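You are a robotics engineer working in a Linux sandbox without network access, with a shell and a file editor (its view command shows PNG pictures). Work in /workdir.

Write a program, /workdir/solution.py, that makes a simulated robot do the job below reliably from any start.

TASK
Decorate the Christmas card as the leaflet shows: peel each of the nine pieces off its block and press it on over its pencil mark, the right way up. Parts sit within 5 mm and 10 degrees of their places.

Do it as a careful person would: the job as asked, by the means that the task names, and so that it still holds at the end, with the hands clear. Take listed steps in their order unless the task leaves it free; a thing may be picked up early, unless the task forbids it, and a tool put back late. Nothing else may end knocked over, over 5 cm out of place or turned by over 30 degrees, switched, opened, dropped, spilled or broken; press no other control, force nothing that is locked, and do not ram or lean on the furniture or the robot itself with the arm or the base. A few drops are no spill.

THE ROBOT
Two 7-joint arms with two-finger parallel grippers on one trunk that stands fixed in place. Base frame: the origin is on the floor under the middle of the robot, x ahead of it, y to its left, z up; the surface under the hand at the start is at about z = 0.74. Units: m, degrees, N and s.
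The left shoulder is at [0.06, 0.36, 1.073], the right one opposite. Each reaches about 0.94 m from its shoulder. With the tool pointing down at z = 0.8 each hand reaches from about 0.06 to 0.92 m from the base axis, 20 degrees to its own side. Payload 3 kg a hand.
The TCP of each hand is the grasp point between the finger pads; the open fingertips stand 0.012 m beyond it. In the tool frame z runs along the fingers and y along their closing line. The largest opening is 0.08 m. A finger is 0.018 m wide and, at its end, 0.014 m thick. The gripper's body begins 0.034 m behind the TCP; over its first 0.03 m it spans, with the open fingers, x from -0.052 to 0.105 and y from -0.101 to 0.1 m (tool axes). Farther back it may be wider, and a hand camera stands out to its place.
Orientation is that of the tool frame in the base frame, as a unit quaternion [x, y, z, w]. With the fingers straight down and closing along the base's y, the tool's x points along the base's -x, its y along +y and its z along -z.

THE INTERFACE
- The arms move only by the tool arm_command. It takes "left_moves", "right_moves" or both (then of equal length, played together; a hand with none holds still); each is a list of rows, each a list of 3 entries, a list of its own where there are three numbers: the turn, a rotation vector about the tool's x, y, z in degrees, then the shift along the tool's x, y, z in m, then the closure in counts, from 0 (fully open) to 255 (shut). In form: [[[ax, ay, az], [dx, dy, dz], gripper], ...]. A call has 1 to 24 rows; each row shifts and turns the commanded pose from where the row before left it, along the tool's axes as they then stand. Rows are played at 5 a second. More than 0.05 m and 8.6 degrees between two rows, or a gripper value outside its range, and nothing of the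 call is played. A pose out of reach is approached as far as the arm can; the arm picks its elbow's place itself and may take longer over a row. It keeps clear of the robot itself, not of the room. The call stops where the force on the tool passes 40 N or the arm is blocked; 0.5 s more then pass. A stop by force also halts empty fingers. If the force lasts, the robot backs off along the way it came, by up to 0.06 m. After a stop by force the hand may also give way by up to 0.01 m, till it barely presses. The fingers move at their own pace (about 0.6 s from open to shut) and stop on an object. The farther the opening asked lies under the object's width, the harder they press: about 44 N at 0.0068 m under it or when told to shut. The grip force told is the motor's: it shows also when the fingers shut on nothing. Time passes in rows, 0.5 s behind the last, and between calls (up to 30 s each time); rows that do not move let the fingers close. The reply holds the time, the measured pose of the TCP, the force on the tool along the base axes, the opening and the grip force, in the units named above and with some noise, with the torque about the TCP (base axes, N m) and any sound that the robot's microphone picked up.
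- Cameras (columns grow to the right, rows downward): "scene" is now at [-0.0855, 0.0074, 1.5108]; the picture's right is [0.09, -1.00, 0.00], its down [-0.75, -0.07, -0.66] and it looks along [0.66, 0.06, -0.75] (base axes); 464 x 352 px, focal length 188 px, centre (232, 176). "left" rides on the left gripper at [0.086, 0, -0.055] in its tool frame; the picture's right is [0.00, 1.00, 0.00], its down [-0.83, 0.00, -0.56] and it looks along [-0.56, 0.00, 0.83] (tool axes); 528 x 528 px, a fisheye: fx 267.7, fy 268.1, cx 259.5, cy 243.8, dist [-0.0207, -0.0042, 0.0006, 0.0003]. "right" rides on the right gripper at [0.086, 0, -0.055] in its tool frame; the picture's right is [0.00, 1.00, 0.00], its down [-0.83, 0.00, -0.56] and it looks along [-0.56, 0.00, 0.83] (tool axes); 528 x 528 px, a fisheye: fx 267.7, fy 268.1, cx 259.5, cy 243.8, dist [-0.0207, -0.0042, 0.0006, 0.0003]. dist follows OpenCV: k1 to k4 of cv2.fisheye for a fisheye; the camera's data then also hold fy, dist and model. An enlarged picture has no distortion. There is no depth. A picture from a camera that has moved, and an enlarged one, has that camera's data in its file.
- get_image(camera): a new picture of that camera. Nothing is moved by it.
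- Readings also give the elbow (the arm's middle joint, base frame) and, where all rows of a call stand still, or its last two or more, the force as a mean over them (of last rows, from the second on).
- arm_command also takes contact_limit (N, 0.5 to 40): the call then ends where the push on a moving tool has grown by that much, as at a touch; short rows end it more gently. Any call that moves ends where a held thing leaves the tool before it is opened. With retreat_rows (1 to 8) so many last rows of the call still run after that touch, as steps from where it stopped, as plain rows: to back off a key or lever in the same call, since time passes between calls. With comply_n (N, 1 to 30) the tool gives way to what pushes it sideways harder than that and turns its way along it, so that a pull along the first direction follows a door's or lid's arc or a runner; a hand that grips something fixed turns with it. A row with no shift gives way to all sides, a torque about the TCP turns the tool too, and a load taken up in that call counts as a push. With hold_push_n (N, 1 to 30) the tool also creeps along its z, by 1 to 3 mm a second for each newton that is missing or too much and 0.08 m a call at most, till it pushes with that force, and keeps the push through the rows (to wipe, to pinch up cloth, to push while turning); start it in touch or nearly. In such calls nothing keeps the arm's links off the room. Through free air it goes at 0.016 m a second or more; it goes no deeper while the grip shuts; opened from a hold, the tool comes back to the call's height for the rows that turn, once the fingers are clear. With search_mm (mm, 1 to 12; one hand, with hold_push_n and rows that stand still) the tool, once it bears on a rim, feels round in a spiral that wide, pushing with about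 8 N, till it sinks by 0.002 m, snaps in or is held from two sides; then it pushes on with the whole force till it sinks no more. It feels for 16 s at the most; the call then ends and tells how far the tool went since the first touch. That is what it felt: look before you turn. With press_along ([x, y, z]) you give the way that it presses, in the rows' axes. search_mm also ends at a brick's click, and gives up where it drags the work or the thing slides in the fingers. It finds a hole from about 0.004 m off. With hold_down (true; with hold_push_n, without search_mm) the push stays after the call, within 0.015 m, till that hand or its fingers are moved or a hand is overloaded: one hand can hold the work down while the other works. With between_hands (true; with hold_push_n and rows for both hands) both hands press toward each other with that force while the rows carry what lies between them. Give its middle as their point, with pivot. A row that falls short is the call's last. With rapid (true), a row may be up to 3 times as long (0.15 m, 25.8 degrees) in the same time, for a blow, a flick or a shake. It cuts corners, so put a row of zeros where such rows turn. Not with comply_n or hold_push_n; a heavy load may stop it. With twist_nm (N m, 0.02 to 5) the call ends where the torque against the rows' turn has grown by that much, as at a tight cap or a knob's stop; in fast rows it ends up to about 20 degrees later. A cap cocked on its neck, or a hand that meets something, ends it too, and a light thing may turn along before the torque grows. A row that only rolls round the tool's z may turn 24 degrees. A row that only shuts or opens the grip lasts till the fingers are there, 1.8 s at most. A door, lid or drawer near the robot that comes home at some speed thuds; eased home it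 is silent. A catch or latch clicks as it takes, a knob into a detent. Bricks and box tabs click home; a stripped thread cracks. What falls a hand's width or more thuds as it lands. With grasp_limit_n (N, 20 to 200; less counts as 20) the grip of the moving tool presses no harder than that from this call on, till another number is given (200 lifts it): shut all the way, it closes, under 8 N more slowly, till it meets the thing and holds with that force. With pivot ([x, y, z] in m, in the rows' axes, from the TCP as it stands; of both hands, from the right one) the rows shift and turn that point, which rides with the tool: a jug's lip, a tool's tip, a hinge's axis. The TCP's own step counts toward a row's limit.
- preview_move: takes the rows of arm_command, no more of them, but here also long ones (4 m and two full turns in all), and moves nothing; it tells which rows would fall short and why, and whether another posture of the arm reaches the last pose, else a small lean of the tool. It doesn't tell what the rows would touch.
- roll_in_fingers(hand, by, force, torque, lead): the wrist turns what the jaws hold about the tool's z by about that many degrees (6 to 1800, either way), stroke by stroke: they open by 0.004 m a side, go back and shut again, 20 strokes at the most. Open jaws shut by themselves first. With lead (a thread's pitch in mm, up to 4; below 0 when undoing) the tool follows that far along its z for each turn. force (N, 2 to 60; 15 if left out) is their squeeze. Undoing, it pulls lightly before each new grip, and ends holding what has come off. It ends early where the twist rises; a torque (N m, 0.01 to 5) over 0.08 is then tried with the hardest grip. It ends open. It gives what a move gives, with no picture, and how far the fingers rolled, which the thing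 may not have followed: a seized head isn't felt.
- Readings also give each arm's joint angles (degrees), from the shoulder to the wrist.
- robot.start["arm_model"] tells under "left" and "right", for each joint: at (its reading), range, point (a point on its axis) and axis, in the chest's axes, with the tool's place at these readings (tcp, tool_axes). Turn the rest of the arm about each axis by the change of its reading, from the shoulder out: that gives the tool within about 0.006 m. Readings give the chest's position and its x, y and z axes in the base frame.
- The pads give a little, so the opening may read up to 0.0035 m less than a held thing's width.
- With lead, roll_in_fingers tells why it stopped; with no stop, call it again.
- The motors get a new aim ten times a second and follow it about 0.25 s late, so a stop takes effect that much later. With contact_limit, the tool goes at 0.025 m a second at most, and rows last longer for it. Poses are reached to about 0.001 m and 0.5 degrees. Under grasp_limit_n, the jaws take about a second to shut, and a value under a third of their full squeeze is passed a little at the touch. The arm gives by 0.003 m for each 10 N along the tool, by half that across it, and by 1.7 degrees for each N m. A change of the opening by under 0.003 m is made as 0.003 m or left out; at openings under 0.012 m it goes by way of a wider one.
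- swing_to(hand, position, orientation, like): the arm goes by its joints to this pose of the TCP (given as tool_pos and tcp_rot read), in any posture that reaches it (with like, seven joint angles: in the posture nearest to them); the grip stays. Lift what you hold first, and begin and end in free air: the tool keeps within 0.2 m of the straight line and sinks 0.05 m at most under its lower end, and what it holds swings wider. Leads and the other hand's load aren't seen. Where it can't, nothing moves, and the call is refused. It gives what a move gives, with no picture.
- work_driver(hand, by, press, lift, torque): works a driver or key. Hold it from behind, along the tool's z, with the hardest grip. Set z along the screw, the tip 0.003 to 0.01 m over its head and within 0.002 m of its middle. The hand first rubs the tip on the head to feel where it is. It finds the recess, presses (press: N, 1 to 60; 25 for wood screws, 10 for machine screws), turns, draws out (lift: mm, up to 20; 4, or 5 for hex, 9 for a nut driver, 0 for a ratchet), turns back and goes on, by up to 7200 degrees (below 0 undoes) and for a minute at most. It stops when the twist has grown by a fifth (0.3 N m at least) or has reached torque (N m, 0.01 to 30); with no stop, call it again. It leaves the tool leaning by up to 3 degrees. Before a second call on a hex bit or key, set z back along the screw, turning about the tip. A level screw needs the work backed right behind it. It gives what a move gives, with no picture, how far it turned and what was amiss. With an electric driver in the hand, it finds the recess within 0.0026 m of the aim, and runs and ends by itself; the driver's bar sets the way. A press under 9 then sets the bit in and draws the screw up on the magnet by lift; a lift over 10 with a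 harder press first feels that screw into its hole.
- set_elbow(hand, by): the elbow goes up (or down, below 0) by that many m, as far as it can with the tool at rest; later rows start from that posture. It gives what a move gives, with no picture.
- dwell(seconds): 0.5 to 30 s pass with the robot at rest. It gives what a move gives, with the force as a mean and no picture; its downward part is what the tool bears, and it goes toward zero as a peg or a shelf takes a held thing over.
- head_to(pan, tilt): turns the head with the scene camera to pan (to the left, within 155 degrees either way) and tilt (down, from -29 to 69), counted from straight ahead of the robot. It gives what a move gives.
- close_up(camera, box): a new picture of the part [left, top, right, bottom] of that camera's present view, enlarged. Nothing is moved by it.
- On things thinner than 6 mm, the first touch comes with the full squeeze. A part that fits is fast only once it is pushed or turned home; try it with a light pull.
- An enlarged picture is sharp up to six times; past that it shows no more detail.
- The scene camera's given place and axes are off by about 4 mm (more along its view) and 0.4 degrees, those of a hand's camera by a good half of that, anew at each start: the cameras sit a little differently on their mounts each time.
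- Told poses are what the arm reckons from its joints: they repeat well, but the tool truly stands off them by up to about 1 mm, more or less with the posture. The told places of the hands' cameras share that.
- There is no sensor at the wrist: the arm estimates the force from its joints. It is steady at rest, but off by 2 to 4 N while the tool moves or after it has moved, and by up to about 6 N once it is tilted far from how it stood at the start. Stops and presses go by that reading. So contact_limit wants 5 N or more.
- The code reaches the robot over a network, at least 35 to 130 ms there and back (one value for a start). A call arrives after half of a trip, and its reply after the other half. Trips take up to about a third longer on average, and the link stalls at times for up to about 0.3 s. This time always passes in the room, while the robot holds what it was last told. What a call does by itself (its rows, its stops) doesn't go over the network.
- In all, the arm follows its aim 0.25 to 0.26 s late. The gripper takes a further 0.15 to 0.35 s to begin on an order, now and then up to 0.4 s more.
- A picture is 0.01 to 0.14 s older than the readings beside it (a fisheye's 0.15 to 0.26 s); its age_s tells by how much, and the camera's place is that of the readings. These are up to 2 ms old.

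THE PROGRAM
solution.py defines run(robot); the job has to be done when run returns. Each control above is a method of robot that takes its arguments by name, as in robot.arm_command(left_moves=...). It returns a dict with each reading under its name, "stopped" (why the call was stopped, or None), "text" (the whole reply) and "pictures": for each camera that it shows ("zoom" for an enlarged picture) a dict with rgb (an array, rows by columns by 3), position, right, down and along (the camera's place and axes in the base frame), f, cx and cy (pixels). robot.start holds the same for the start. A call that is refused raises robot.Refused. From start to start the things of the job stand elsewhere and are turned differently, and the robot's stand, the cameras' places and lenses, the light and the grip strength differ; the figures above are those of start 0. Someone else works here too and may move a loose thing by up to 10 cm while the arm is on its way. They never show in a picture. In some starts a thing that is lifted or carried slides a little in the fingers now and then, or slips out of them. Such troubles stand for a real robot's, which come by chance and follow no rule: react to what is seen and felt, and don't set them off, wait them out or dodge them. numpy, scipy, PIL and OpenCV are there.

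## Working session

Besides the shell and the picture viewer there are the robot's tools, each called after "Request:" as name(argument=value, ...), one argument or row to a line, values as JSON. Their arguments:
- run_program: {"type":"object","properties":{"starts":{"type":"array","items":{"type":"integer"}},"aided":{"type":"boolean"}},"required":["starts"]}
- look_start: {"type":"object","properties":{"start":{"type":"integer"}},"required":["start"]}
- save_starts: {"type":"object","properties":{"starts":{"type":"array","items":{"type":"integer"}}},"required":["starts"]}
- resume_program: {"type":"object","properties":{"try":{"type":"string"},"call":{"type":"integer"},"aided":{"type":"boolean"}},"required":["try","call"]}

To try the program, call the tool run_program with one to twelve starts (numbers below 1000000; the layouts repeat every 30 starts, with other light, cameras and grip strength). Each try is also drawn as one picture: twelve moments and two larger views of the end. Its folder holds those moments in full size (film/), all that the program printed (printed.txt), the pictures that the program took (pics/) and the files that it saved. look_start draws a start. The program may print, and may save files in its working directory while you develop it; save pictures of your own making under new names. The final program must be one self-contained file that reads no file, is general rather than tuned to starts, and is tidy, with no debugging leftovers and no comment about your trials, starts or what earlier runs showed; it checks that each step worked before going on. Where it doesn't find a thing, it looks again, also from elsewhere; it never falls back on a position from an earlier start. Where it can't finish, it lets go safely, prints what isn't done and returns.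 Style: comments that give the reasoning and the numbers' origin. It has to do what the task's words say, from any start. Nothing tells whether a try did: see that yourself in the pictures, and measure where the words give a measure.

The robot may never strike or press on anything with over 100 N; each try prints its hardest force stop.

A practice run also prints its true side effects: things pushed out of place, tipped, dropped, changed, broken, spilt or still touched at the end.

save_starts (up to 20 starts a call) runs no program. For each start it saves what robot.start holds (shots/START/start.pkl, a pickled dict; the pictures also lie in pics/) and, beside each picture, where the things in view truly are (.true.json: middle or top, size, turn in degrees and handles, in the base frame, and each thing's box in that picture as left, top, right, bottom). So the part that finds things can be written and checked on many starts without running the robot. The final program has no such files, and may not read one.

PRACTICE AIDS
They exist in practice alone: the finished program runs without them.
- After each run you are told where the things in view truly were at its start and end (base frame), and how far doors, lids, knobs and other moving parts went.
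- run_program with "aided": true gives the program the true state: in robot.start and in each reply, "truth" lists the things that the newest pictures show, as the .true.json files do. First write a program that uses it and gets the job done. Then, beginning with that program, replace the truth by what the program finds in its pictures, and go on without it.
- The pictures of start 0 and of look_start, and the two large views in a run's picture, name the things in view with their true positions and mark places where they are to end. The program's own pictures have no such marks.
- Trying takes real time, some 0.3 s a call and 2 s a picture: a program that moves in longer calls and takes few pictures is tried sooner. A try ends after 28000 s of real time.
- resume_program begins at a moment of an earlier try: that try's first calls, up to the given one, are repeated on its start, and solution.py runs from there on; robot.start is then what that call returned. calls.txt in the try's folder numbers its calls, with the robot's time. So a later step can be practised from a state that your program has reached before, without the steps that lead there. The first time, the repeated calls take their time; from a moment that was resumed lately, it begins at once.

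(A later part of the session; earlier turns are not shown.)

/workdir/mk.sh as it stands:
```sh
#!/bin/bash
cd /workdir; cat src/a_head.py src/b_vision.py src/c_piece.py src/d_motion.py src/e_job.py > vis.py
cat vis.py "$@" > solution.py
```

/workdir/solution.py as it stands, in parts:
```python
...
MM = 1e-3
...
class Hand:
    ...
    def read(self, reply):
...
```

```bash
cd /workdir && sed -n 760,1070p solution.py; cat chk.py
```

```text
        on_card = np.all(local < CARD_HALF + BORDER, axis=-1)
        levels = [(BLOCK_TOP, np.all(local < PLINTH_HALF, axis=-1)), (0, on_card),
                  (STOP_TOP, np.all(np.abs(local - STOP_MIDDLE) < STOP_HALF, axis=-1) & ~on_card)]
        levels += [(BLOCK_TOP, inside(each.pad, compose(self.card, each.block), points))
                   for each in self.pieces if each.block is not None]
        levels += [(other.place[2] + other.kind.height * MM, inside(other.outline, pose, points))
                   for other, pose in self.others(piece)]
        return self.card[2] + np.max([np.where(under, height, BOARD_TOP) for height, under in levels], axis=0)

    def seat(self, piece, pose):
        """Height and slopes of the piece's underside: it settles with its middle as low as the floor lets it.
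        Of the ways it may rest, this is the one nearest to the height of the pose."""
        seats = []
        for sole in piece.soles:
            planes = np.column_stack([np.ones(len(sole)), sole / MM])
            floor = self.floor(to_base(pose, sole), piece) / MM
            seats.append(optimize.linprog([1, 0, 0], -planes, -floor, bounds=[(None, None), (-1, 1), (-1, 1)]).x)
        height, *slope = min(seats, key=lambda seat: round(abs(seat[0] - pose[2] / MM), 1))
        return height * MM, np.array(slope)

    def end_of_board(self, hand):
        return compose(self.card, [0, BOARD_END * hand.side, BLOCK_TOP, 0])

    def scan(self, piece, picture, spot, reach):
        """The best match round a spot at any turn. A piece that may have fallen is tried at every level."""
        levels = [BLOCK_TOP, (BLOCK_TOP + BOARD_TOP) / 2, BOARD_TOP] if piece.tried else [BLOCK_TOP]
        return best_of(piece.find(picture, np.append(spot[:2], self.card[2:] + [level, way]), reach, 90,
                                  self.others(piece)) for level in levels for way in piece.ways)

    def sight(self, piece):
        """Looks straight down where the piece should be and notes where it is. Gives the picture, or None."""
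        picture = self.look_at(piece.hand, compose(self.card, piece.place), LOW, piece.usual_yaw())
        on_card = np.all(np.abs(piece.place[:2]) < CARD_HALF)
        if on_card and not self.follow_card(picture):
            return None
        expected = compose(self.card, piece.place)
        pose, score = piece.find(picture, expected, 10 * MM, 15, self.others(piece))
        if score < SURE_MATCH:
            pose, score = best_of([(pose, score), self.scan(piece, picture, expected, 60 * MM)])
        if score < MATCH:
            return None
        if not on_card and piece.block is not None and distance(pose, expected) > 5 * MM:
            self.find_card(piece.hand)      # it may be the whole board that has moved
        height, piece.slope = self.seat(piece, pose) if piece.tried else (self.card[2] + BLOCK_TOP, np.zeros(2))
        piece.place = relative(self.card, picture.at_height(pose, height))
        if not piece.tried:
            piece.block = piece.place
        return picture

    def locate(self, piece):
        """Finds a piece where it should be, else where the board has gone, else anywhere on the board.
        Gives the picture of it, or None."""
        picture = self.sight(piece)
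        if picture is None:
            self.find_card(piece.hand)
            picture = self.sight(piece)
        spots = [compose(self.card, piece.place), self.end_of_board(piece.hand), self.card]
        while picture is None and spots:
            spot = spots.pop(0)
            pose, score = self.scan(piece, self.look_at(piece.hand, spot, HIGH, piece.hand.outward), spot, 0.16)
            if score > ROUGH_MATCH:
                piece.place = relative(self.card, pose)
                picture = self.sight(piece)
        if picture is None:
            piece.place = None
        return picture

    def survey(self):
        """Finds every piece on its block, gives it to the hand on that side and learns its print."""
        for shift in (0, -60 * MM, 60 * MM):
            missing = [piece for piece in self.pieces if piece.block is None]
            if not missing:
                return
            views = {hand: self.look_at(hand, self.end_of_board(hand) + [shift, 0, 0, 0], HIGH, hand.outward)
                     for hand in self.hands[::-1]}
            for piece in missing:
                found = {hand: self.scan(piece, view, self.end_of_board(hand), 0.14) for hand, view in views.items()}
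                piece.hand = max(found, key=lambda hand: found[hand][1])
                pose, score = found[piece.hand]
                piece.place = relative(self.card, pose) if score > ROUGH_MATCH else None
            for piece in sorted(missing, key=lambda piece: (piece.hand.side, abs(piece.usual_yaw()) < 45)):
                picture = None if piece.place is None else self.locate(piece)
                if picture is not None and not piece.kind.paint:
                    piece.learn(picture, compose(self.card, piece.place))

    # Putting a piece on. A grip is the hand's pose in the piece's frame.

    def grip_options(self, piece):
        """Each way to take the piece as it lies: a price, the grip, the height of the lower of the gripped
        edges, the opening before the grip and the piece's width.

        On its block the usual grip is free. A piece that fell may lean on an edge or lie close to something,
        and then the floor keeps the fingers from getting down beside it. A price of 1 is a millimetre of that.
        """
        hand, rest = piece.hand, compose(self.card, piece.place)
        floor = self.floor(to_base(rest, grid(90 * MM, MM)), piece) - rest[2]
        rise, halfway = piece.kind.tip_rise * MM, rest[3] - piece.place[3] / 2
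        for grip, contacts, width, price in piece.holds():
            # The wrist has to reach both the piece and its mark.
            off_middle = wrap(halfway + grip[3] - hand.mid_yaw)
            grip[3] = hand.mid_yaw + off_middle - halfway
            price += max(0, abs(off_middle) + abs(piece.place[3]) / 2 - 90) / 5
            pose, edges = compose(piece.place, grip), contacts @ piece.slope
            # Squeezed across a lean of over 10 degrees, a piece rolls over and its glue meets a finger.
            price += (np.ptp(edges) / width / 0.08) ** 2
            price += sum(distance(pose, old) < 6 * MM and abs(wrap(pose[3] - old[3], 180)) < 20 for old in piece.tried)
            for play in (14, 8, 4):
                opening, wanted = width + play * MM, edges.min() + rise
                # Staying over all that lies between them, the fingers cannot shut on a block.
                highest = sample(floor, MM, under_fingers(grip, opening)[..., :2]).max()
                tips = max(wanted, highest + min(rise, 0.5 * MM))
                if opening <= WIDE:
                    yield (price + (14 - play) / 20 + ((tips - wanted) / MM) ** 2,
                           at_height(grip, tips), edges.min(), opening, width)

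    def pick(self, piece):
        """Takes the piece by its edges and gives the grip."""
        hand = piece.hand
        _, grip, low_edge, opening, width = min(self.grip_options(piece), key=lambda option: option[0])
        piece.tried.append(compose(piece.place, grip))
        target = compose(self.card, piece.tried[-1])
        self.travel(hand, at_height(target, self.card[2] + CLEAR), opening)
        self.play(Path(hand).to(at_height(target, hand.pose[2] - 4 * MM)).to(target, 5 * MM), contact_limit=8)
        if distance(hand.pose, target) > 3 * MM or hand.pose[2] > target[2] + 2.5 * MM:
            raise Missed
        for _ in range(3):      # a light squeeze takes a moment to build up
            self.play(Path(hand).hold(opening=0), grasp_limit_n=GRIP)
            if hand.holding:
                break
        # A good grip reads within 1.5 mm of the width, or up to 7 mm less where the piece turns to fit it.
        if not (hand.holding and -7 * MM < hand.opening - width < 3 * MM):
            self.play(Path(hand).hold(opening=opening))
            raise Missed
        piece.pressed = False
        grip = grip - [0, 0, low_edge, 0]
        if piece.round and self.in_the_way(piece, grip):    # it has no way up, so the hand may turn for room
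            grip = compose(np.array([0, 0, 0, piece.usual_yaw() - grip[3]]), grip)
        return grip

    def goal(self, piece):
        return compose(self.card, piece.mark + [0, piece.kind.bias[0] * MM, 0, piece.kind.bias[1]])

    def in_the_way(self, piece, grip):
        """How far a neighbour keeps the fingertips over their place at the mark; 0 up to a millimetre."""
        target = compose(self.goal(piece), grip)
        over = self.floor(under_fingers(target, piece.hand.opening), piece).max() - target[2]
        return over if over > MM else 0

    def waypoints(self, piece):
        """Places that a piece passes on its way from its block, in the card's frame; it rises to the first.

        A piece that slips over a block's long edge rolls off it. So the twig travels end first along the large
        cone's block, and the bow along its own, with its heavy loops drawn back 6 mm over the block's middle.
        """
        side, cone = piece.hand.side, self.pieces[LEAFLET.index(LARGE_CONE)].block
        if distance(piece.place, piece.block) > 10 * MM:
            return []
        if piece.kind is BOW:
            return [compose(piece.place, [-6 * MM, -y * side, 0, 0]) for y in (0, CARRY_STEP)]
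        if piece.kind is TWIG and cone is not None:
            return [piece.place] + [np.array([cone[0], y, 0, piece.hand.outward])
                                    for y in (piece.place[1], CARD_HALF[1] * side)]
        return []

    def route(self, piece, grip, hover):
        """Peels the piece off and takes it over its mark: low, so that it lands face up if it slips."""
        hand, over_mark = piece.hand, compose(self.goal(piece), grip) + hover
        poses = [compose(compose(self.card, place), grip) for place in self.waypoints(piece)] or [hand.pose]
        path = Path(hand).height(hand.pose[2] + 4 * MM, 2 * MM).to(at_height(poses[0], over_mark[2]), 8 * MM)
        for pose in poses[1:] + [over_mark]:
            path.to(at_height(pose, over_mark[2]), CARRY_STEP)
        return path.hold()

    def carry(self, piece, grip):
        """Brings the piece over its mark and gives the picture there."""
        hand, start, hover = piece.hand, piece.hand.pose, [0, 0, CLEAR + np.ptp(piece.rim @ piece.slope), 0]
        self.play(self.route(piece, grip, hover))
        for just_found in (False, True, True):
            if not hand.holding:
                # A slip shows only once the fingers have closed some way, about 60 mm farther on.
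                share = max(0, 1 - 60 * MM / max(distance(hand.pose, start), MM))
                piece.place = piece.place + np.append(share * relative(self.card, hand.pose)[:2]
                                                      - share * relative(self.card, start)[:2], [0, 0])
                raise Missed
            picture = hand.picture()
            card_known = self.follow_card(picture) or just_found
            if card_known and distance(hand.pose, compose(self.goal(piece), grip)) < 10 * MM:
                return picture
            self.find_card(hand)
            self.travel(hand, compose(self.goal(piece), grip) + hover, 0)
        raise Trouble(f"the {piece.kind.name} cannot be brought over its mark")

    def true_grip(self, piece, grip, picture):
        """The grip as the picture shows it, for a piece may slide in the fingers. A jewel is too dark
        there to measure, but the fingers centre it."""
        if piece.round:
            return grip
        expected = compose(piece.hand.pose, relative(grip, np.zeros(4)))
        pose, score = piece.find(picture, expected, 12 * MM, 15)
        if score < SURE_MATCH:
            # A print's size tells how high it hangs; the bow's colour does not.
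            pose, score = best_of(piece.find(picture, expected + [0, 0, rise * MM, 0], 20 * MM, 70)
                                  for rise in ((0, -4, 4, 8) if piece.learnt else (0,)))
        if score < (MATCH if piece.learnt else ROUGH_MATCH):    # the fingers hide much of the bow
            return grip
        if abs(pose[2] - expected[2]) < 2.5 * MM:
            pose = picture.at_height(pose, expected[2])
        return np.append(to_local(pose, piece.hand.pose), [grip[2], grip[3] + expected[3] - pose[3]])

    def set_down(self, piece, grip):
        """Puts the piece on its mark, pushes it so that the glue takes, eases off and lets go.
        After an unusual grip a neighbour may be in the fingers' way; then they let go just above it."""
        hand, target = piece.hand, compose(self.goal(piece), grip)
        piece.place = relative(self.card, self.goal(piece))
        path = Path(hand).to(target + [0, 0, 8 * MM, 0], 9 * MM)
        over = self.in_the_way(piece, grip)
        if over:
            path.height(target[2] + over + 0.5 * MM, 4.5 * MM)
        else:
            path.to(target, 4.5 * MM).height(target[2] - 3 * MM).hold().to(target)
        self.play(path.hold(opening=hand.opening + RELEASE))

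    def press(self, piece):
        """Presses the piece on with the shut fingertips, deeper till the force is there."""
        hand = piece.hand
        spot = compose(compose(self.card, piece.place), [piece.kind.grip_up * MM, 0, piece.kind.height * MM, 0])
        spot[3] = hand.pose[3]
        self.travel(hand, at_height(spot, self.card[2] + CLEAR), 0)
        path = Path(hand).to(spot + [0, 0, 4 * MM, 0], 5 * MM).height(spot[2] - PRESS_DEPTH, 4.6 * MM)
        for _ in range(3):
            self.play(path.hold(2))
            piece.pressed = hand.push > PRESS_FORCE
            if piece.pressed:
                return
            path = Path(hand).height(hand.pose[2] - 2 * MM)

    def move(self, piece):
        """One try at bringing the piece to its mark; the next look tells how it went."""
        try:
            grip = self.pick(piece)
            picture = self.carry(piece, grip)
            self.set_down(piece, self.true_grip(piece, grip, picture))
        except Missed:
            pass
        self.let_go(piece.hand)

    def put_on(self, piece):
        """Works on a piece till it is seen pressed on at its mark, wherever it may fall in between."""
        for _ in range(ATTEMPTS):
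            if piece.place is None or not self.locate(piece) or piece.done():
                return
            if piece.in_place():
                self.press(piece)
            else:
                self.move(piece)

    def inspect(self):
        """Looks at the whole card, and works again on any piece that seems to have been disturbed."""
        hand = self.hand_at_card()
        picture = self.look_at(hand, self.card, WHOLE_CARD, hand.outward)
        if not self.follow_card(picture):
            picture = self.find_card(hand)
        for piece, expected in [(piece, compose(self.card, piece.place)) for piece in self.pieces if piece.done()]:
            pose, score = piece.find(picture, expected, 6 * MM, 6)
            if score < MATCH or distance(pose, expected) > 2.5 * MM or abs(pose[3] - expected[3]) > 4:
                piece.pressed = False
                self.put_on(piece)

    # The whole

    def hand_at_card(self):
        return min(self.hands, key=lambda hand: distance(hand.pose, self.card))

    def decorate(self):
        marks = None
        for attempt, hand in enumerate(self.hands * 2):
            if marks is None or attempt < len(self.hands):
                pictures = self.calibrate(hand)
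                marks = marks or read_marks(pictures, self.card)
        if marks is None:
            raise Trouble("the pencil marks cannot be read")
        self.pieces = [Piece(kind, *mark) for kind, mark in zip(LEAFLET, marks)]
        self.survey()
        for piece in self.pieces:
            self.put_on(piece)
        self.inspect()

    def leave(self):
        """Puts down whatever is still held and takes both hands clear."""
        for hand in self.hands:
            self.let_go(hand)
        self.play(self.way_to_park(self.hand_at_card()))


def run(robot):
    job = Job(robot)
    try:
        job.decorate()
    except (Trouble, robot.Refused) as trouble:
        print("Cannot go on:", trouble)
    job.leave()
    undone = [piece.kind for piece in job.pieces if not piece.done()] if job.pieces else LEAFLET
    print("Not done: " + ", ".join(kind.name for kind in undone) if undone else "All nine pieces are on their marks.")
import numpy as np,sys
T=np.array([(30,40),(-68,0),(8,-4),(61,-2),(-37,-24),(-38,36),(-4,-43),(30,-45),(62,-42)])
N='twig garland Lcone Scone strip bow red gold red'.split()
E=[]
for l in open(sys.argv[1]):
    v=l.split(); p=np.array(v[1:],float).reshape(10,2); r=p[:9]-p[9]
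    if r[6,0]>r[8,0]: r[[6,8]]=r[[8,6]]
    e=r-T; d=np.hypot(*e.T); E.append(e); print(v[0],d.round(1),'mean',e.mean(0).round(1))
E=np.array(E); print(dict(zip(N,E.mean(0).round(1).tolist()))); print(E.std(0).round(1).tolist())
```

```bash
cd /workdir && python - <<'E'
p='src/e_job.py'
s=open(p).read()
s=s.replace("""        rise, halfway = piece.kind.tip_rise * MM, rest[3] - piece.place[3] / 2
""","""        rise, halfway = piece.kind.tip_rise * MM, rest[3] - piece.place[3] / 2
        clearance = 0.5 * MM if rise or piece.tried else 0      # beside a jewel's block there is only air
""")
s=s.replace("tips = max(wanted, highest + min(rise, 0.5 * MM))","tips = max(wanted, highest + clearance)")
open(p,'w').write(s)
E
./mk.sh && awk 'length>120' solution.py | wc -l && python -m py_compile solution.py && (python -m pyflakes solution.py 2>/dev/null; true) && diff final_v1.py solution.py; grep -nE "open\(|truth|pickle|imwrite|savez|import os" solution.py; cp solution.py final_v2.py; cp -r src src_v5
```

```text
0
856a857
>         clearance = 0.5 * MM if rise or piece.tried else 0      # beside a jewel's block there is only air
870c871
<                 tips = max(wanted, highest + min(rise, 0.5 * MM))
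---
>                 tips = max(wanted, highest + clearance)
894c895,896
<         if piece.round:     # it has no way up, so the hand may turn to where there is room
---
>         grip = grip - [0, 0, low_edge, 0]
>         if piece.round and self.in_the_way(piece, grip):    # it has no way up, so the hand may turn for room
896c898
<         return grip - [0, 0, low_edge, 0]
---
>         return grip
900a903,908
>     def in_the_way(self, piece, grip):
>         """How far a neighbour keeps the fingertips over their place at the mark; 0 up to a millimetre."""
>         target = compose(self.goal(piece), grip)
>         over = self.floor(under_fingers(target, piece.hand.opening), piece).max() - target[2]
>         return over if over > MM else 0
> 
930c938
<         for _ in range(3):
---
>         for just_found in (False, True, True):
938c946,947
<             if self.follow_card(picture) and distance(hand.pose, compose(self.goal(piece), grip)) < 10 * MM:
---
>             card_known = self.follow_card(picture) or just_found
>             if card_known and distance(hand.pose, compose(self.goal(piece), grip)) < 10 * MM:
967,969c976,978
<         under = self.floor(under_fingers(target, hand.opening), piece).max()
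<         if under > target[2] + MM:
<             path.height(under + 0.5 * MM, 4.5 * MM)
---
>         over = self.in_the_way(piece, grip)
>         if over:
>             path.height(target[2] + over + 0.5 * MM, 4.5 * MM)
```

Request:
run_program(
  starts=[1021,1022,1023,1024,1025,1026,1027,1028,1029,1030,1031,1032],
)

```text
start 1021: the program ran to its end; ended at 263 s after 190 calls; force stops 0; side effects: none; picture: runs/047_start1021/film.png
truly, at the start (base frame, m): fir twig middle [0.64, 0.275, 0.761], turned -90.0 degrees; holly garland middle [0.515, -0.125, 0.761], turned -90.0 degrees; large pine cone middle [0.67, 0.205, 0.761], turned -110.0 degrees; small pine cone middle [0.58, 0.205, 0.761], turned -65.0 degrees; greeting strip middle [0.58, -0.125, 0.761], turned -84.0 degrees; wired ribbon bow middle [0.51, 0.24, 0.764], turned -100.0 degrees; red jewel middle [0.655, -0.125, 0.762], turned -90.0 degrees; gold jewel middle [0.655, -0.08, 0.762], turned -90.0 degrees; red jewel middle [0.655, -0.17, 0.762], turned -90.0 degrees; card blank middle [0.61, 0.06, 0.76], turned -90.0 degrees; teal project board middle [0.6, 0.06, 0.751], turned -90.0 degrees; leaflet middle [0.904, 0.117, 0.873], turned -93.0 degrees
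truly, at the end (base frame, m): fir twig middle [0.642, 0.1, 0.763], turned -88.0 degrees; holly garland middle [0.544, 0.06, 0.763], turned -90.0 degrees; large pine cone middle [0.62, 0.055, 0.763], turned -89.0 degrees; small pine cone middle [0.672, 0.057, 0.763], turned -88.0 degrees; greeting strip middle [0.575, 0.036, 0.763], turned -88.0 degrees; wired ribbon bow middle [0.575, 0.094, 0.766], turned -93.0 degrees; red jewel middle [0.676, 0.016, 0.764], turned -89.0 degrees; gold jewel middle [0.644, 0.015, 0.764], turned -90.0 degrees; red jewel middle [0.61, 0.015, 0.764], turned -90.0 degrees; card blank middle [0.612, 0.06, 0.76], turned -90.0 degrees; teal project board middle [0.602, 0.06, 0.751], turned -90.0 degrees; leaflet middle [0.904, 0.117, 0.873], turned -93.0 degrees; folded red t-shirt middle [0.595, 0.756, 0.771], turned -89.0 degrees; folded red t-shirt middle [0.605, 0.76, 0.75], turned -91.0 degrees
All nine pieces are on their marks.

start 1022: the program ran to its end; ended at 236 s after 174 calls; force stops 0; side effects: none; picture: runs/047_start1022/film.png
truly, at the start (base frame, m): fir twig middle [0.49, 0.225, 0.761], turned -90.0 degrees; holly garland middle [0.365, -0.175, 0.761], turned -90.0 degrees; large pine cone middle [0.52, 0.155, 0.761], turned -110.0 degrees; small pine cone middle [0.43, 0.155, 0.761], turned -65.0 degrees; greeting strip middle [0.43, -0.175, 0.761], turned -84.0 degrees; wired ribbon bow middle [0.36, 0.19, 0.764], turned -100.0 degrees; red jewel middle [0.505, -0.175, 0.762], turned -90.0 degrees; gold jewel middle [0.505, -0.13, 0.762], turned -90.0 degrees; red jewel middle [0.505, -0.22, 0.762], turned -90.0 degrees; leaflet middle [0.751, 0.037, 0.873], turned -87.0 degrees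; card blank middle [0.46, 0.01, 0.76], turned -90.0 degrees; teal project board middle [0.45, 0.01, 0.751], turned -90.0 degrees
truly, at the end (base frame, m): fir twig middle [0.491, 0.05, 0.763], turned -88.0 degrees; holly garland middle [0.392, 0.01, 0.763], turned -90.0 degrees; large pine cone middle [0.468, 0.007, 0.763], turned -90.0 degrees; small pine cone middle [0.522, 0.007, 0.763], turned -89.0 degrees; greeting strip middle [0.425, -0.014, 0.763], turned -90.0 degrees; wired ribbon bow middle [0.422, 0.046, 0.766], turned -92.0 degrees; red jewel middle [0.456, -0.035, 0.764], turned -90.0 degrees; gold jewel middle [0.489, -0.036, 0.764], turned -90.0 degrees; red jewel middle [0.522, -0.032, 0.764], turned -89.0 degrees; card blank middle [0.46, 0.01, 0.76], turned -90.0 degrees; teal project board middle [0.45, 0.01, 0.751], turned -90.0 degrees; leaflet middle [0.751, 0.037, 0.873], turned -87.0 degrees; folded red t-shirt middle [0.445, 0.705, 0.771], turned -89.0 degrees; folded red t-shirt middle [0.455, 0.71, 0.75], turned -91.0 degrees
All nine pieces are on their marks.

start 1023: the program ran to its end; ended at 245 s after 174 calls; force stops 0; side effects: none; picture: runs/047_start1023/film.png
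truly, at the start (base frame, m): fir twig middle [0.54, 0.225, 0.761], turned -90.0 degrees; holly garland middle [0.415, -0.175, 0.761], turned -90.0 degrees; large pine cone middle [0.57, 0.155, 0.761], turned -110.0 degrees; small pine cone middle [0.48, 0.155, 0.761], turned -65.0 degrees; greeting strip middle [0.48, -0.175, 0.761], turned -84.0 degrees; wired ribbon bow middle [0.41, 0.19, 0.764], turned -100.0 degrees; red jewel middle [0.555, -0.175, 0.762], turned -90.0 degrees; gold jewel middle [0.555, -0.13, 0.762], turned -90.0 degrees; red jewel middle [0.555, -0.22, 0.762], turned -90.0 degrees; card blank middle [0.51, 0.01, 0.76], turned -90.0 degrees; teal project board middle [0.5, 0.01, 0.751], turned -90.0 degrees; leaflet middle [0.802, 0.017, 0.873], turned -93.0 degrees
truly, at the end (base frame, m): fir twig middle [0.539, 0.051, 0.763], turned -88.0 degrees; holly garland middle [0.443, 0.012, 0.763], turned -91.0 degrees; large pine cone middle [0.519, 0.008, 0.763], turned -90.0 degrees; small pine cone middle [0.572, 0.007, 0.763], turned -90.0 degrees; greeting strip middle [0.473, -0.013, 0.763], turned -90.0 degrees; wired ribbon bow middle [0.473, 0.047, 0.766], turned -90.0 degrees; red jewel middle [0.506, -0.033, 0.764], turned -90.0 degrees; gold jewel middle [0.539, -0.037, 0.764], turned -90.0 degrees; red jewel middle [0.571, -0.032, 0.764], turned -90.0 degrees; card blank middle [0.51, 0.011, 0.76], turned -90.0 degrees; teal project board middle [0.499, 0.011, 0.751], turned -90.0 degrees; leaflet middle [0.802, 0.017, 0.873], turned -93.0 degrees; folded red t-shirt middle [0.495, 0.706, 0.771], turned -89.0 degrees; folded red t-shirt middle [0.505, 0.71, 0.75], turned -91.0 degrees
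All nine pieces are on their marks.

start 1024: the program ran to its end; ended at 251 s after 182 calls; force stops 0; side effects: none; picture: runs/047_start1024/film.png
truly, at the start (base frame, m): fir twig middle [0.59, 0.175, 0.761], turned -90.0 degrees; holly garland middle [0.465, -0.225, 0.761], turned -90.0 degrees; large pine cone middle [0.62, 0.105, 0.761], turned -110.0 degrees; small pine cone middle [0.53, 0.105, 0.761], turned -65.0 degrees; greeting strip middle [0.53, -0.225, 0.761], turned -84.0 degrees; wired ribbon bow middle [0.46, 0.14, 0.764], turned -100.0 degrees; red jewel middle [0.605, -0.225, 0.762], turned -90.0 degrees; gold jewel middle [0.605, -0.18, 0.762], turned -90.0 degrees; red jewel middle [0.605, -0.27, 0.762], turned -90.0 degrees; card blank middle [0.56, -0.04, 0.76], turned -90.0 degrees; teal project board middle [0.55, -0.04, 0.751], turned -90.0 degrees; leaflet middle [0.846, -0.025, 0.873], turned -97.0 degrees
truly, at the end (base frame, m): fir twig middle [0.59, 0.001, 0.763], turned -88.0 degrees; holly garland middle [0.492, -0.04, 0.763], turned -90.0 degrees; large pine cone middle [0.568, -0.042, 0.763], turned -90.0 degrees; small pine cone middle [0.622, -0.043, 0.763], turned -89.0 degrees; greeting strip middle [0.524, -0.065, 0.763], turned -90.0 degrees; wired ribbon bow middle [0.522, -0.003, 0.766], turned -92.0 degrees; red jewel middle [0.623, -0.081, 0.764], turned -89.0 degrees; gold jewel middle [0.591, -0.084, 0.764], turned -90.0 degrees; red jewel middle [0.558, -0.082, 0.764], turned -90.0 degrees; card blank middle [0.561, -0.039, 0.76], turned -90.0 degrees; teal project board middle [0.551, -0.04, 0.751], turned -90.0 degrees; leaflet middle [0.846, -0.025, 0.873], turned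 -97.0 degrees; folded red t-shirt middle [0.545, 0.656, 0.771], turned -89.0 degrees; folded red t-shirt middle [0.555, 0.66, 0.75], turned -91.0 degrees
All nine pieces are on their marks.

start 1025: the program ran to its end; ended at 243 s after 174 calls; force stops 0; side effects: none; picture: runs/047_start1025/film.png
truly, at the start (base frame, m): fir twig middle [0.49, 0.275, 0.761], turned -90.0 degrees; holly garland middle [0.365, -0.125, 0.761], turned -90.0 degrees; large pine cone middle [0.52, 0.205, 0.761], turned -110.0 degrees; small pine cone middle [0.43, 0.205, 0.761], turned -65.0 degrees; greeting strip middle [0.43, -0.125, 0.761], turned -84.0 degrees; wired ribbon bow middle [0.36, 0.24, 0.764], turned -100.0 degrees; red jewel middle [0.505, -0.125, 0.762], turned -90.0 degrees; gold jewel middle [0.505, -0.08, 0.762], turned -90.0 degrees; red jewel middle [0.505, -0.17, 0.762], turned -90.0 degrees; card blank middle [0.46, 0.06, 0.76], turned -90.0 degrees; teal project board middle [0.45, 0.06, 0.751], turned -90.0 degrees; leaflet middle [0.757, 0.051, 0.873], turned -86.0 degrees
truly, at the end (base frame, m): fir twig middle [0.49, 0.102, 0.763], turned -87.0 degrees; holly garland middle [0.393, 0.06, 0.763], turned -90.0 degrees; large pine cone middle [0.47, 0.056, 0.763], turned -90.0 degrees; small pine cone middle [0.523, 0.057, 0.763], turned -90.0 degrees; greeting strip middle [0.423, 0.037, 0.763], turned -90.0 degrees; wired ribbon bow middle [0.421, 0.096, 0.766], turned -96.0 degrees; red jewel middle [0.458, 0.017, 0.764], turned -91.0 degrees; gold jewel middle [0.491, 0.014, 0.764], turned -90.0 degrees; red jewel middle [0.524, 0.018, 0.764], turned -90.0 degrees; card blank middle [0.461, 0.06, 0.76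], turned -90.0 degrees; teal project board middle [0.451, 0.06, 0.751], turned -90.0 degrees; leaflet middle [0.757, 0.051, 0.873], turned -86.0 degrees; folded red t-shirt middle [0.445, 0.755, 0.771], turned -89.0 degrees; folded red t-shirt middle [0.455, 0.76, 0.75], turned -91.0 degrees
All nine pieces are on their marks.

start 1026: the program ran to its end; ended at 251 s after 180 calls; force stops 0; side effects: none; picture: runs/047_start1026/film.png
truly, at the start (base frame, m): fir twig middle [0.64, 0.125, 0.761], turned -90.0 degrees; holly garland middle [0.515, -0.275, 0.761], turned -90.0 degrees; large pine cone middle [0.67, 0.055, 0.761], turned -110.0 degrees; small pine cone middle [0.58, 0.055, 0.761], turned -65.0 degrees; greeting strip middle [0.58, -0.275, 0.761], turned -84.0 degrees; wired ribbon bow middle [0.51, 0.09, 0.764], turned -100.0 degrees; card blank middle [0.61, -0.09, 0.76], turned -90.0 degrees; teal project board middle [0.6, -0.09, 0.751], turned -90.0 degrees
truly, at the end (base frame, m): fir twig middle [0.641, -0.05, 0.763], turned -88.0 degrees; holly garland middle [0.543, -0.09, 0.763], turned -90.0 degrees; large pine cone middle [0.618, -0.096, 0.763], turned -90.0 degrees; small pine cone middle [0.67, -0.094, 0.763], turned -91.0 degrees; greeting strip middle [0.573, -0.114, 0.763], turned -91.0 degrees; wired ribbon bow middle [0.571, -0.054, 0.766], turned -90.0 degrees; red jewel middle [0.606, -0.135, 0.764], turned -91.0 degrees; gold jewel middle [0.64, -0.135, 0.764], turned -90.0 degrees; red jewel middle [0.672, -0.133, 0.764], turned -88.0 degrees; card blank middle [0.611, -0.09, 0.76], turned -90.0 degrees; teal project board middle [0.6, -0.09, 0.751], turned -90.0 degrees; leaflet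 middle [0.894, 0.0, 0.873], turned -100.0 degrees; folded red t-shirt middle [0.595, 0.606, 0.771], turned -89.0 degrees; folded red t-shirt middle [0.605, 0.61, 0.75], turned -91.0 degrees
All nine pieces are on their marks.

start 1027: the program ran to its end; ended at 257 s after 174 calls; force stops 0; side effects: none; picture: runs/047_start1027/film.png
truly, at the start (base frame, m): fir twig middle [0.54, 0.125, 0.761], turned -90.0 degrees; holly garland middle [0.415, -0.275, 0.761], turned -90.0 degrees; large pine cone middle [0.57, 0.055, 0.761], turned -110.0 degrees; small pine cone middle [0.48, 0.055, 0.761], turned -65.0 degrees; greeting strip middle [0.48, -0.275, 0.761], turned -84.0 degrees; wired ribbon bow middle [0.41, 0.09, 0.764], turned -100.0 degrees; red jewel middle [0.555, -0.275, 0.762], turned -90.0 degrees; gold jewel middle [0.555, -0.23, 0.762], turned -90.0 degrees; red jewel middle [0.555, -0.32, 0.762], turned -90.0 degrees; leaflet middle [0.781, -0.04, 0.873], turned -94.0 degrees; card blank middle [0.51, -0.09, 0.76], turned -90.0 degrees; teal project board middle [0.5, -0.09, 0.751], turned -90.0 degrees
truly, at the end (base frame, m): fir twig middle [0.543, -0.048, 0.763], turned -88.0 degrees; holly garland middle [0.443, -0.09, 0.763], turned -90.0 degrees; large pine cone middle [0.519, -0.093, 0.763], turned -89.0 degrees; small pine cone middle [0.573, -0.093, 0.763], turned -90.0 degrees; greeting strip middle [0.473, -0.113, 0.763], turned -91.0 degrees; wired ribbon bow middle [0.472, -0.054, 0.766], turned -90.0 degrees; red jewel middle [0.506, -0.133, 0.764], turned -90.0 degrees; gold jewel middle [0.539, -0.136, 0.764], turned -91.0 degrees; red jewel middle [0.572, -0.133, 0.764], turned -90.0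 degrees; card blank middle [0.511, -0.089, 0.76], turned -90.0 degrees; teal project board middle [0.5, -0.09, 0.751], turned -90.0 degrees; leaflet middle [0.781, -0.04, 0.873], turned -94.0 degrees; folded red t-shirt middle [0.495, 0.606, 0.771], turned -89.0 degrees; folded red t-shirt middle [0.505, 0.61, 0.75], turned -91.0 degrees
All nine pieces are on their marks.

start 1028: the program ran to its end; ended at 240 s after 174 calls; force stops 0; side effects: none; picture: runs/047_start1028/film.png
truly, at the start (base frame, m): fir twig middle [0.54, 0.225, 0.761], turned -90.0 degrees; holly garland middle [0.415, -0.175, 0.761], turned -90.0 degrees; large pine cone middle [0.57, 0.155, 0.761], turned -110.0 degrees; small pine cone middle [0.48, 0.155, 0.761], turned -65.0 degrees; greeting strip middle [0.48, -0.175, 0.761], turned -84.0 degrees; wired ribbon bow middle [0.41, 0.19, 0.764], turned -100.0 degrees; red jewel middle [0.555, -0.175, 0.762], turned -90.0 degrees; gold jewel middle [0.555, -0.13, 0.762], turned -90.0 degrees; red jewel middle [0.555, -0.22, 0.762], turned -90.0 degrees; leaflet middle [0.806, -0.014, 0.873], turned -94.0 degrees; card blank middle [0.51, 0.01, 0.76], turned -90.0 degrees; teal project board middle [0.5, 0.01, 0.751], turned -90.0 degrees
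truly, at the end (base frame, m): fir twig middle [0.54, 0.053, 0.763], turned -88.0 degrees; holly garland middle [0.443, 0.012, 0.763], turned -90.0 degrees; large pine cone middle [0.518, 0.006, 0.763], turned -90.0 degrees; small pine cone middle [0.571, 0.008, 0.763], turned -91.0 degrees; greeting strip middle [0.474, -0.012, 0.763], turned -90.0 degrees; wired ribbon bow middle [0.472, 0.047, 0.766], turned -90.0 degrees; red jewel middle [0.507, -0.033, 0.764], turned -90.0 degrees; gold jewel middle [0.541, -0.035, 0.764], turned -90.0 degrees; red jewel middle [0.573, -0.031, 0.764], turned -89.0 degrees; card blank middle [0.511, 0.012, 0.76], turned -90.0 degrees; teal project board middle [0.5, 0.011, 0.751], turned -90.0 degrees; leaflet middle [0.806, -0.014, 0.873], turned -94.0 degrees; folded red t-shirt middle [0.495, 0.706, 0.771], turned -89.0 degrees; folded red t-shirt middle [0.505, 0.71, 0.75], turned -91.0 degrees
All nine pieces are on their marks.

start 1029: the program ran to its end; ended at 267 s after 192 calls; force stops 0; side effects: none; picture: runs/047_start1029/film.png
truly, at the start (base frame, m): fir twig middle [0.54, 0.175, 0.761], turned -90.0 degrees; holly garland middle [0.415, -0.225, 0.761], turned -90.0 degrees; large pine cone middle [0.57, 0.105, 0.761], turned -110.0 degrees; small pine cone middle [0.48, 0.105, 0.761], turned -65.0 degrees; greeting strip middle [0.48, -0.225, 0.761], turned -84.0 degrees; wired ribbon bow middle [0.41, 0.14, 0.764], turned -100.0 degrees; red jewel middle [0.555, -0.225, 0.762], turned -90.0 degrees; gold jewel middle [0.555, -0.18, 0.762], turned -90.0 degrees; red jewel middle [0.555, -0.27, 0.762], turned -90.0 degrees; leaflet middle [0.798, -0.059, 0.873], turned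 -103.0 degrees; card blank middle [0.51, -0.04, 0.76], turned -90.0 degrees; teal project board middle [0.5, -0.04, 0.751], turned -90.0 degrees
truly, at the end (base frame, m): fir twig middle [0.54, 0.002, 0.763], turned -88.0 degrees; holly garland middle [0.442, -0.039, 0.763], turned -90.0 degrees; large pine cone middle [0.518, -0.045, 0.763], turned -90.0 degrees; small pine cone middle [0.57, -0.042, 0.763], turned -90.0 degrees; greeting strip middle [0.473, -0.062, 0.763], turned -91.0 degrees; wired ribbon bow middle [0.474, -0.003, 0.766], turned -92.0 degrees; red jewel middle [0.572, -0.082, 0.764], turned -91.0 degrees; gold jewel middle [0.539, -0.085, 0.764], turned -91.0 degrees; red jewel middle [0.506, -0.084, 0.764], turned -91.0 degrees; card blank middle [0.51, -0.039, 0.76], turned -90.0 degrees; teal project board middle [0.5, -0.04, 0.751], turned -90.0 degrees; leaflet middle [0.798, -0.059, 0.873], turned -103.0 degrees; folded red t-shirt middle [0.495, 0.655, 0.771], turned -89.0 degrees; folded red t-shirt middle [0.505, 0.659, 0.75], turned -91.0 degrees
All nine pieces are on their marks.

start 1030: the program ran to its end; ended at 234 s after 172 calls; force stops 0; side effects: none; picture: runs/047_start1030/film.png
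truly, at the start (base frame, m): fir twig middle [0.49, 0.225, 0.761], turned -90.0 degrees; holly garland middle [0.365, -0.175, 0.761], turned -90.0 degrees; large pine cone middle [0.52, 0.155, 0.761], turned -110.0 degrees; small pine cone middle [0.43, 0.155, 0.761], turned -65.0 degrees; greeting strip middle [0.43, -0.175, 0.761], turned -84.0 degrees; wired ribbon bow middle [0.36, 0.19, 0.764], turned -100.0 degrees; red jewel middle [0.505, -0.175, 0.762], turned -90.0 degrees; gold jewel middle [0.505, -0.13, 0.762], turned -90.0 degrees; red jewel middle [0.505, -0.22, 0.762], turned -90.0 degrees; leaflet middle [0.734, 0.011, 0.873], turned -83.0 degrees; card blank middle [0.46, 0.01, 0.76], turned -90.0 degrees; teal project board middle [0.45, 0.01, 0.751], turned -90.0 degrees
truly, at the end (base frame, m): fir twig middle [0.492, 0.053, 0.763], turned -88.0 degrees; holly garland middle [0.392, 0.01, 0.763], turned -90.0 degrees; large pine cone middle [0.469, 0.007, 0.763], turned -90.0 degrees; small pine cone middle [0.522, 0.008, 0.763], turned -91.0 degrees; greeting strip middle [0.422, -0.013, 0.763], turned -91.0 degrees; wired ribbon bow middle [0.421, 0.047, 0.766], turned -91.0 degrees; red jewel middle [0.456, -0.033, 0.764], turned -90.0 degrees; gold jewel middle [0.49, -0.035, 0.764], turned -91.0 degrees; red jewel middle [0.523, -0.032, 0.764], turned -91.0 degrees; card blank middle [0.46, 0.011, 0.76], turned -90.0 degrees; teal project board middle [0.45, 0.01, 0.751], turned -90.0 degrees; leaflet middle [0.734, 0.011, 0.873], turned -83.0 degrees; folded red t-shirt middle [0.445, 0.705, 0.771], turned -89.0 degrees; folded red t-shirt middle [0.455, 0.709, 0.75], turned -91.0 degrees
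All nine pieces are on their marks.

start 1031: the program ran to its end; ended at 236 s after 174 calls; force stops 0; side effects: none; picture: runs/047_start1031/film.png
truly, at the start (base frame, m): fir twig middle [0.64, 0.225, 0.761], turned -90.0 degrees; holly garland middle [0.515, -0.175, 0.761], turned -90.0 degrees; large pine cone middle [0.67, 0.155, 0.761], turned -110.0 degrees; small pine cone middle [0.58, 0.155, 0.761], turned -65.0 degrees; greeting strip middle [0.58, -0.175, 0.761], turned -84.0 degrees; wired ribbon bow middle [0.51, 0.19, 0.764], turned -100.0 degrees; red jewel middle [0.655, -0.175, 0.762], turned -90.0 degrees; gold jewel middle [0.655, -0.13, 0.762], turned -90.0 degrees; red jewel middle [0.655, -0.22, 0.762], turned -90.0 degrees; card blank middle [0.61, 0.01, 0.76], turned -90.0 degrees; teal project board middle [0.6, 0.01, 0.751], turned -90.0 degrees; leaflet middle [0.901, 0.046, 0.873], turned -83.0 degrees
truly, at the end (base frame, m): fir twig middle [0.64, 0.05, 0.763], turned -88.0 degrees; holly garland middle [0.542, 0.011, 0.763], turned -91.0 degrees; large pine cone middle [0.616, 0.005, 0.763], turned -90.0 degrees; small pine cone middle [0.67, 0.006, 0.763], turned -90.0 degrees; greeting strip middle [0.571, -0.013, 0.763], turned -94.0 degrees; wired ribbon bow middle [0.572, 0.046, 0.766], turned -90.0 degrees; red jewel middle [0.604, -0.034, 0.764], turned -90.0 degrees; gold jewel middle [0.639, -0.034, 0.764], turned -90.0 degrees; red jewel middle [0.67, -0.033, 0.764], turned -90.0 degrees; card blank middle [0.609, 0.01, 0.76], turned -90.0 degrees; teal project board middle [0.599, 0.01, 0.751], turned -90.0 degrees; leaflet middle [0.901, 0.046, 0.873], turned -83.0 degrees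; folded red t-shirt middle [0.595, 0.705, 0.771], turned -89.0 degrees; folded red t-shirt middle [0.605, 0.709, 0.75], turned -91.0 degrees
All nine pieces are on their marks.

start 1032: the program ran to its end; ended at 246 s after 174 calls; force stops 0; side effects: none; picture: runs/047_start1032/film.png
truly, at the start (base frame, m): fir twig middle [0.64, 0.275, 0.761], turned -90.0 degrees; holly garland middle [0.515, -0.125, 0.761], turned -90.0 degrees; large pine cone middle [0.67, 0.205, 0.761], turned -110.0 degrees; small pine cone middle [0.58, 0.205, 0.761], turned -65.0 degrees; greeting strip middle [0.58, -0.125, 0.761], turned -84.0 degrees; wired ribbon bow middle [0.51, 0.24, 0.764], turned -100.0 degrees; red jewel middle [0.655, -0.125, 0.762], turned -90.0 degrees; gold jewel middle [0.655, -0.08, 0.762], turned -90.0 degrees; red jewel middle [0.655, -0.17, 0.762], turned -90.0 degrees; card blank middle [0.61, 0.06, 0.76], turned -90.0 degrees; teal project board middle [0.6, 0.06, 0.751], turned -90.0 degrees; leaflet middle [0.897, 0.037, 0.873], turned -91.0 degrees
truly, at the end (base frame, m): fir twig middle [0.639, 0.101, 0.763], turned -88.0 degrees; holly garland middle [0.542, 0.063, 0.763], turned -90.0 degrees; large pine cone middle [0.617, 0.057, 0.763], turned -90.0 degrees; small pine cone middle [0.67, 0.057, 0.763], turned -92.0 degrees; greeting strip middle [0.573, 0.036, 0.763], turned -90.0 degrees; wired ribbon bow middle [0.572, 0.097, 0.766], turned -89.0 degrees; red jewel middle [0.67, 0.017, 0.764], turned -91.0 degrees; gold jewel middle [0.637, 0.015, 0.764], turned -90.0 degrees; red jewel middle [0.605, 0.017, 0.764], turned -91.0 degrees; card blank middle [0.61, 0.061, 0.76], turned -90.0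 degrees; teal project board middle [0.6, 0.06, 0.751], turned -90.0 degrees; leaflet middle [0.897, 0.037, 0.873], turned -91.0 degrees; folded red t-shirt middle [0.595, 0.755, 0.771], turned -89.0 degrees; folded red t-shirt middle [0.605, 0.759, 0.75], turned -91.0 degrees
All nine pieces are on their marks.
```

```bash
cd /workdir && cat > e047.txt <<'E'
1021 642 100 544 60 620 55 672 57 575 36 575 94 676 16 644 15 610 15 612 60
1022 491 50 392 10 468 7 522 7 425 -14 422 46 456 -35 489 -36 522 -32 460 10
1023 539 51 443 12 519 8 572 7 473 -13 473 47 506 -33 539 -37 571 -32 510 11
1024 590 1 492 -40 568 -42 622 -43 524 -65 522 -3 623 -81 591 -84 558 -82 561 -39
1025 490 102 393 60 470 56 523 57 423 37 421 96 458 17 491 14 524 18 461 60
1026 641 -50 543 -90 618 -96 670 -94 573 -114 571 -54 606 -135 640 -135 672 -133 611 -90
1027 543 -48 443 -90 519 -93 573 -93 473 -113 472 -54 506 -133 539 -136 572 -133 511 -89
1028 540 53 443 12 518 6 571 8 474 -12 472 47 507 -33 541 -35 573 -31 511 12
1029 540 2 442 -39 518 -45 570 -42 473 -62 474 -3 572 -82 539 -85 506 -84 510 -39
1030 492 53 392 10 469 7 522 8 422 -13 421 47 456 -33 490 -35 523 -32 460 11
1031 640 50 542 11 616 5 670 6 571 -13 572 46 604 -34 639 -34 670 -33 609 10
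1032 639 101 542 63 617 57 670 57 573 36 572 97 670 17 637 15 605 17 610 61
E
python chk.py e047.txt; head -5 runs/047_start1021/calls.txt | cut -c1-300; ls runs/047_start1021
```

```text
1021 [0.  0.  1.  1.4 0.  2.2 2.8 2.  2.8] mean [ 0.7 -0.9]
1022 [1.  0.  1.  1.4 2.  0.  2.  1.4 0. ] mean [ 0.3 -0.3]
1023 [1.  1.4 1.4 2.2 0.  1.  1.  3.2 1.4] mean [ 0.1 -0.6]
1024 [1.  1.4 1.4 2.  2.  1.  1.  0.  0. ] mean [-0.3 -0.4]
1025 [2.2 0.  1.  1.4 1.4 2.  1.  1.  1. ] mean [0.  0.1]
1026 [0.  0.  2.2 2.8 1.  2.  2.2 1.  1.4] mean [-1.  -0.8]
1027 [2.2 1.  0.  2.2 1.  1.4 1.4 2.8 2.2] mean [-0.3 -0.9]
1028 [1.4 0.  2.2 2.2 0.  1.4 2.  2.  1. ] mean [-0.4 -1. ]
1029 [1.  0.  2.  1.4 1.  2.  2.  1.4 1. ] mean [ 0.  -0.6]
1030 [2.8 1.  1.  1.4 1.  1.  1.  1.  1.4] mean [ 0.3 -0.3]
1031 [1.  1.4 1.4 2.  1.4 1.  1.4 1.  1.4] mean [-0.1 -0.2]
1032 [1.  2.  1.  2.2 1.  0.  1.4 3.2 2.8] mean [-1.  -0.6]
{'twig': [0.1, 0.6], 'garland': [0.1, 0.1], 'Lcone': [-0.2, -0.4], 'Scone': [-0.1, -1.6], 'strip': [-0.2, 0.0], 'bow': [-0.2, -0.3], 'red': [-0.2, -1.0], 'gold': [-0.6, -0.9]}
[[1.1, 0.8], [0.5, 0.9], [0.8, 1.1], [1.0, 0.5], [0.8, 0.8], [1.2, 0.6], [0.9, 0.7], [1.2, 1.0], [1.1, 0.7]]
1 4.0 s arm_command
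2 4.1 s get_image
3 5.9 s arm_command
4 8.2 s arm_command
5 8.9 s arm_command
calls.txt
film
film.png
pics
printed.txt
solution.py
```

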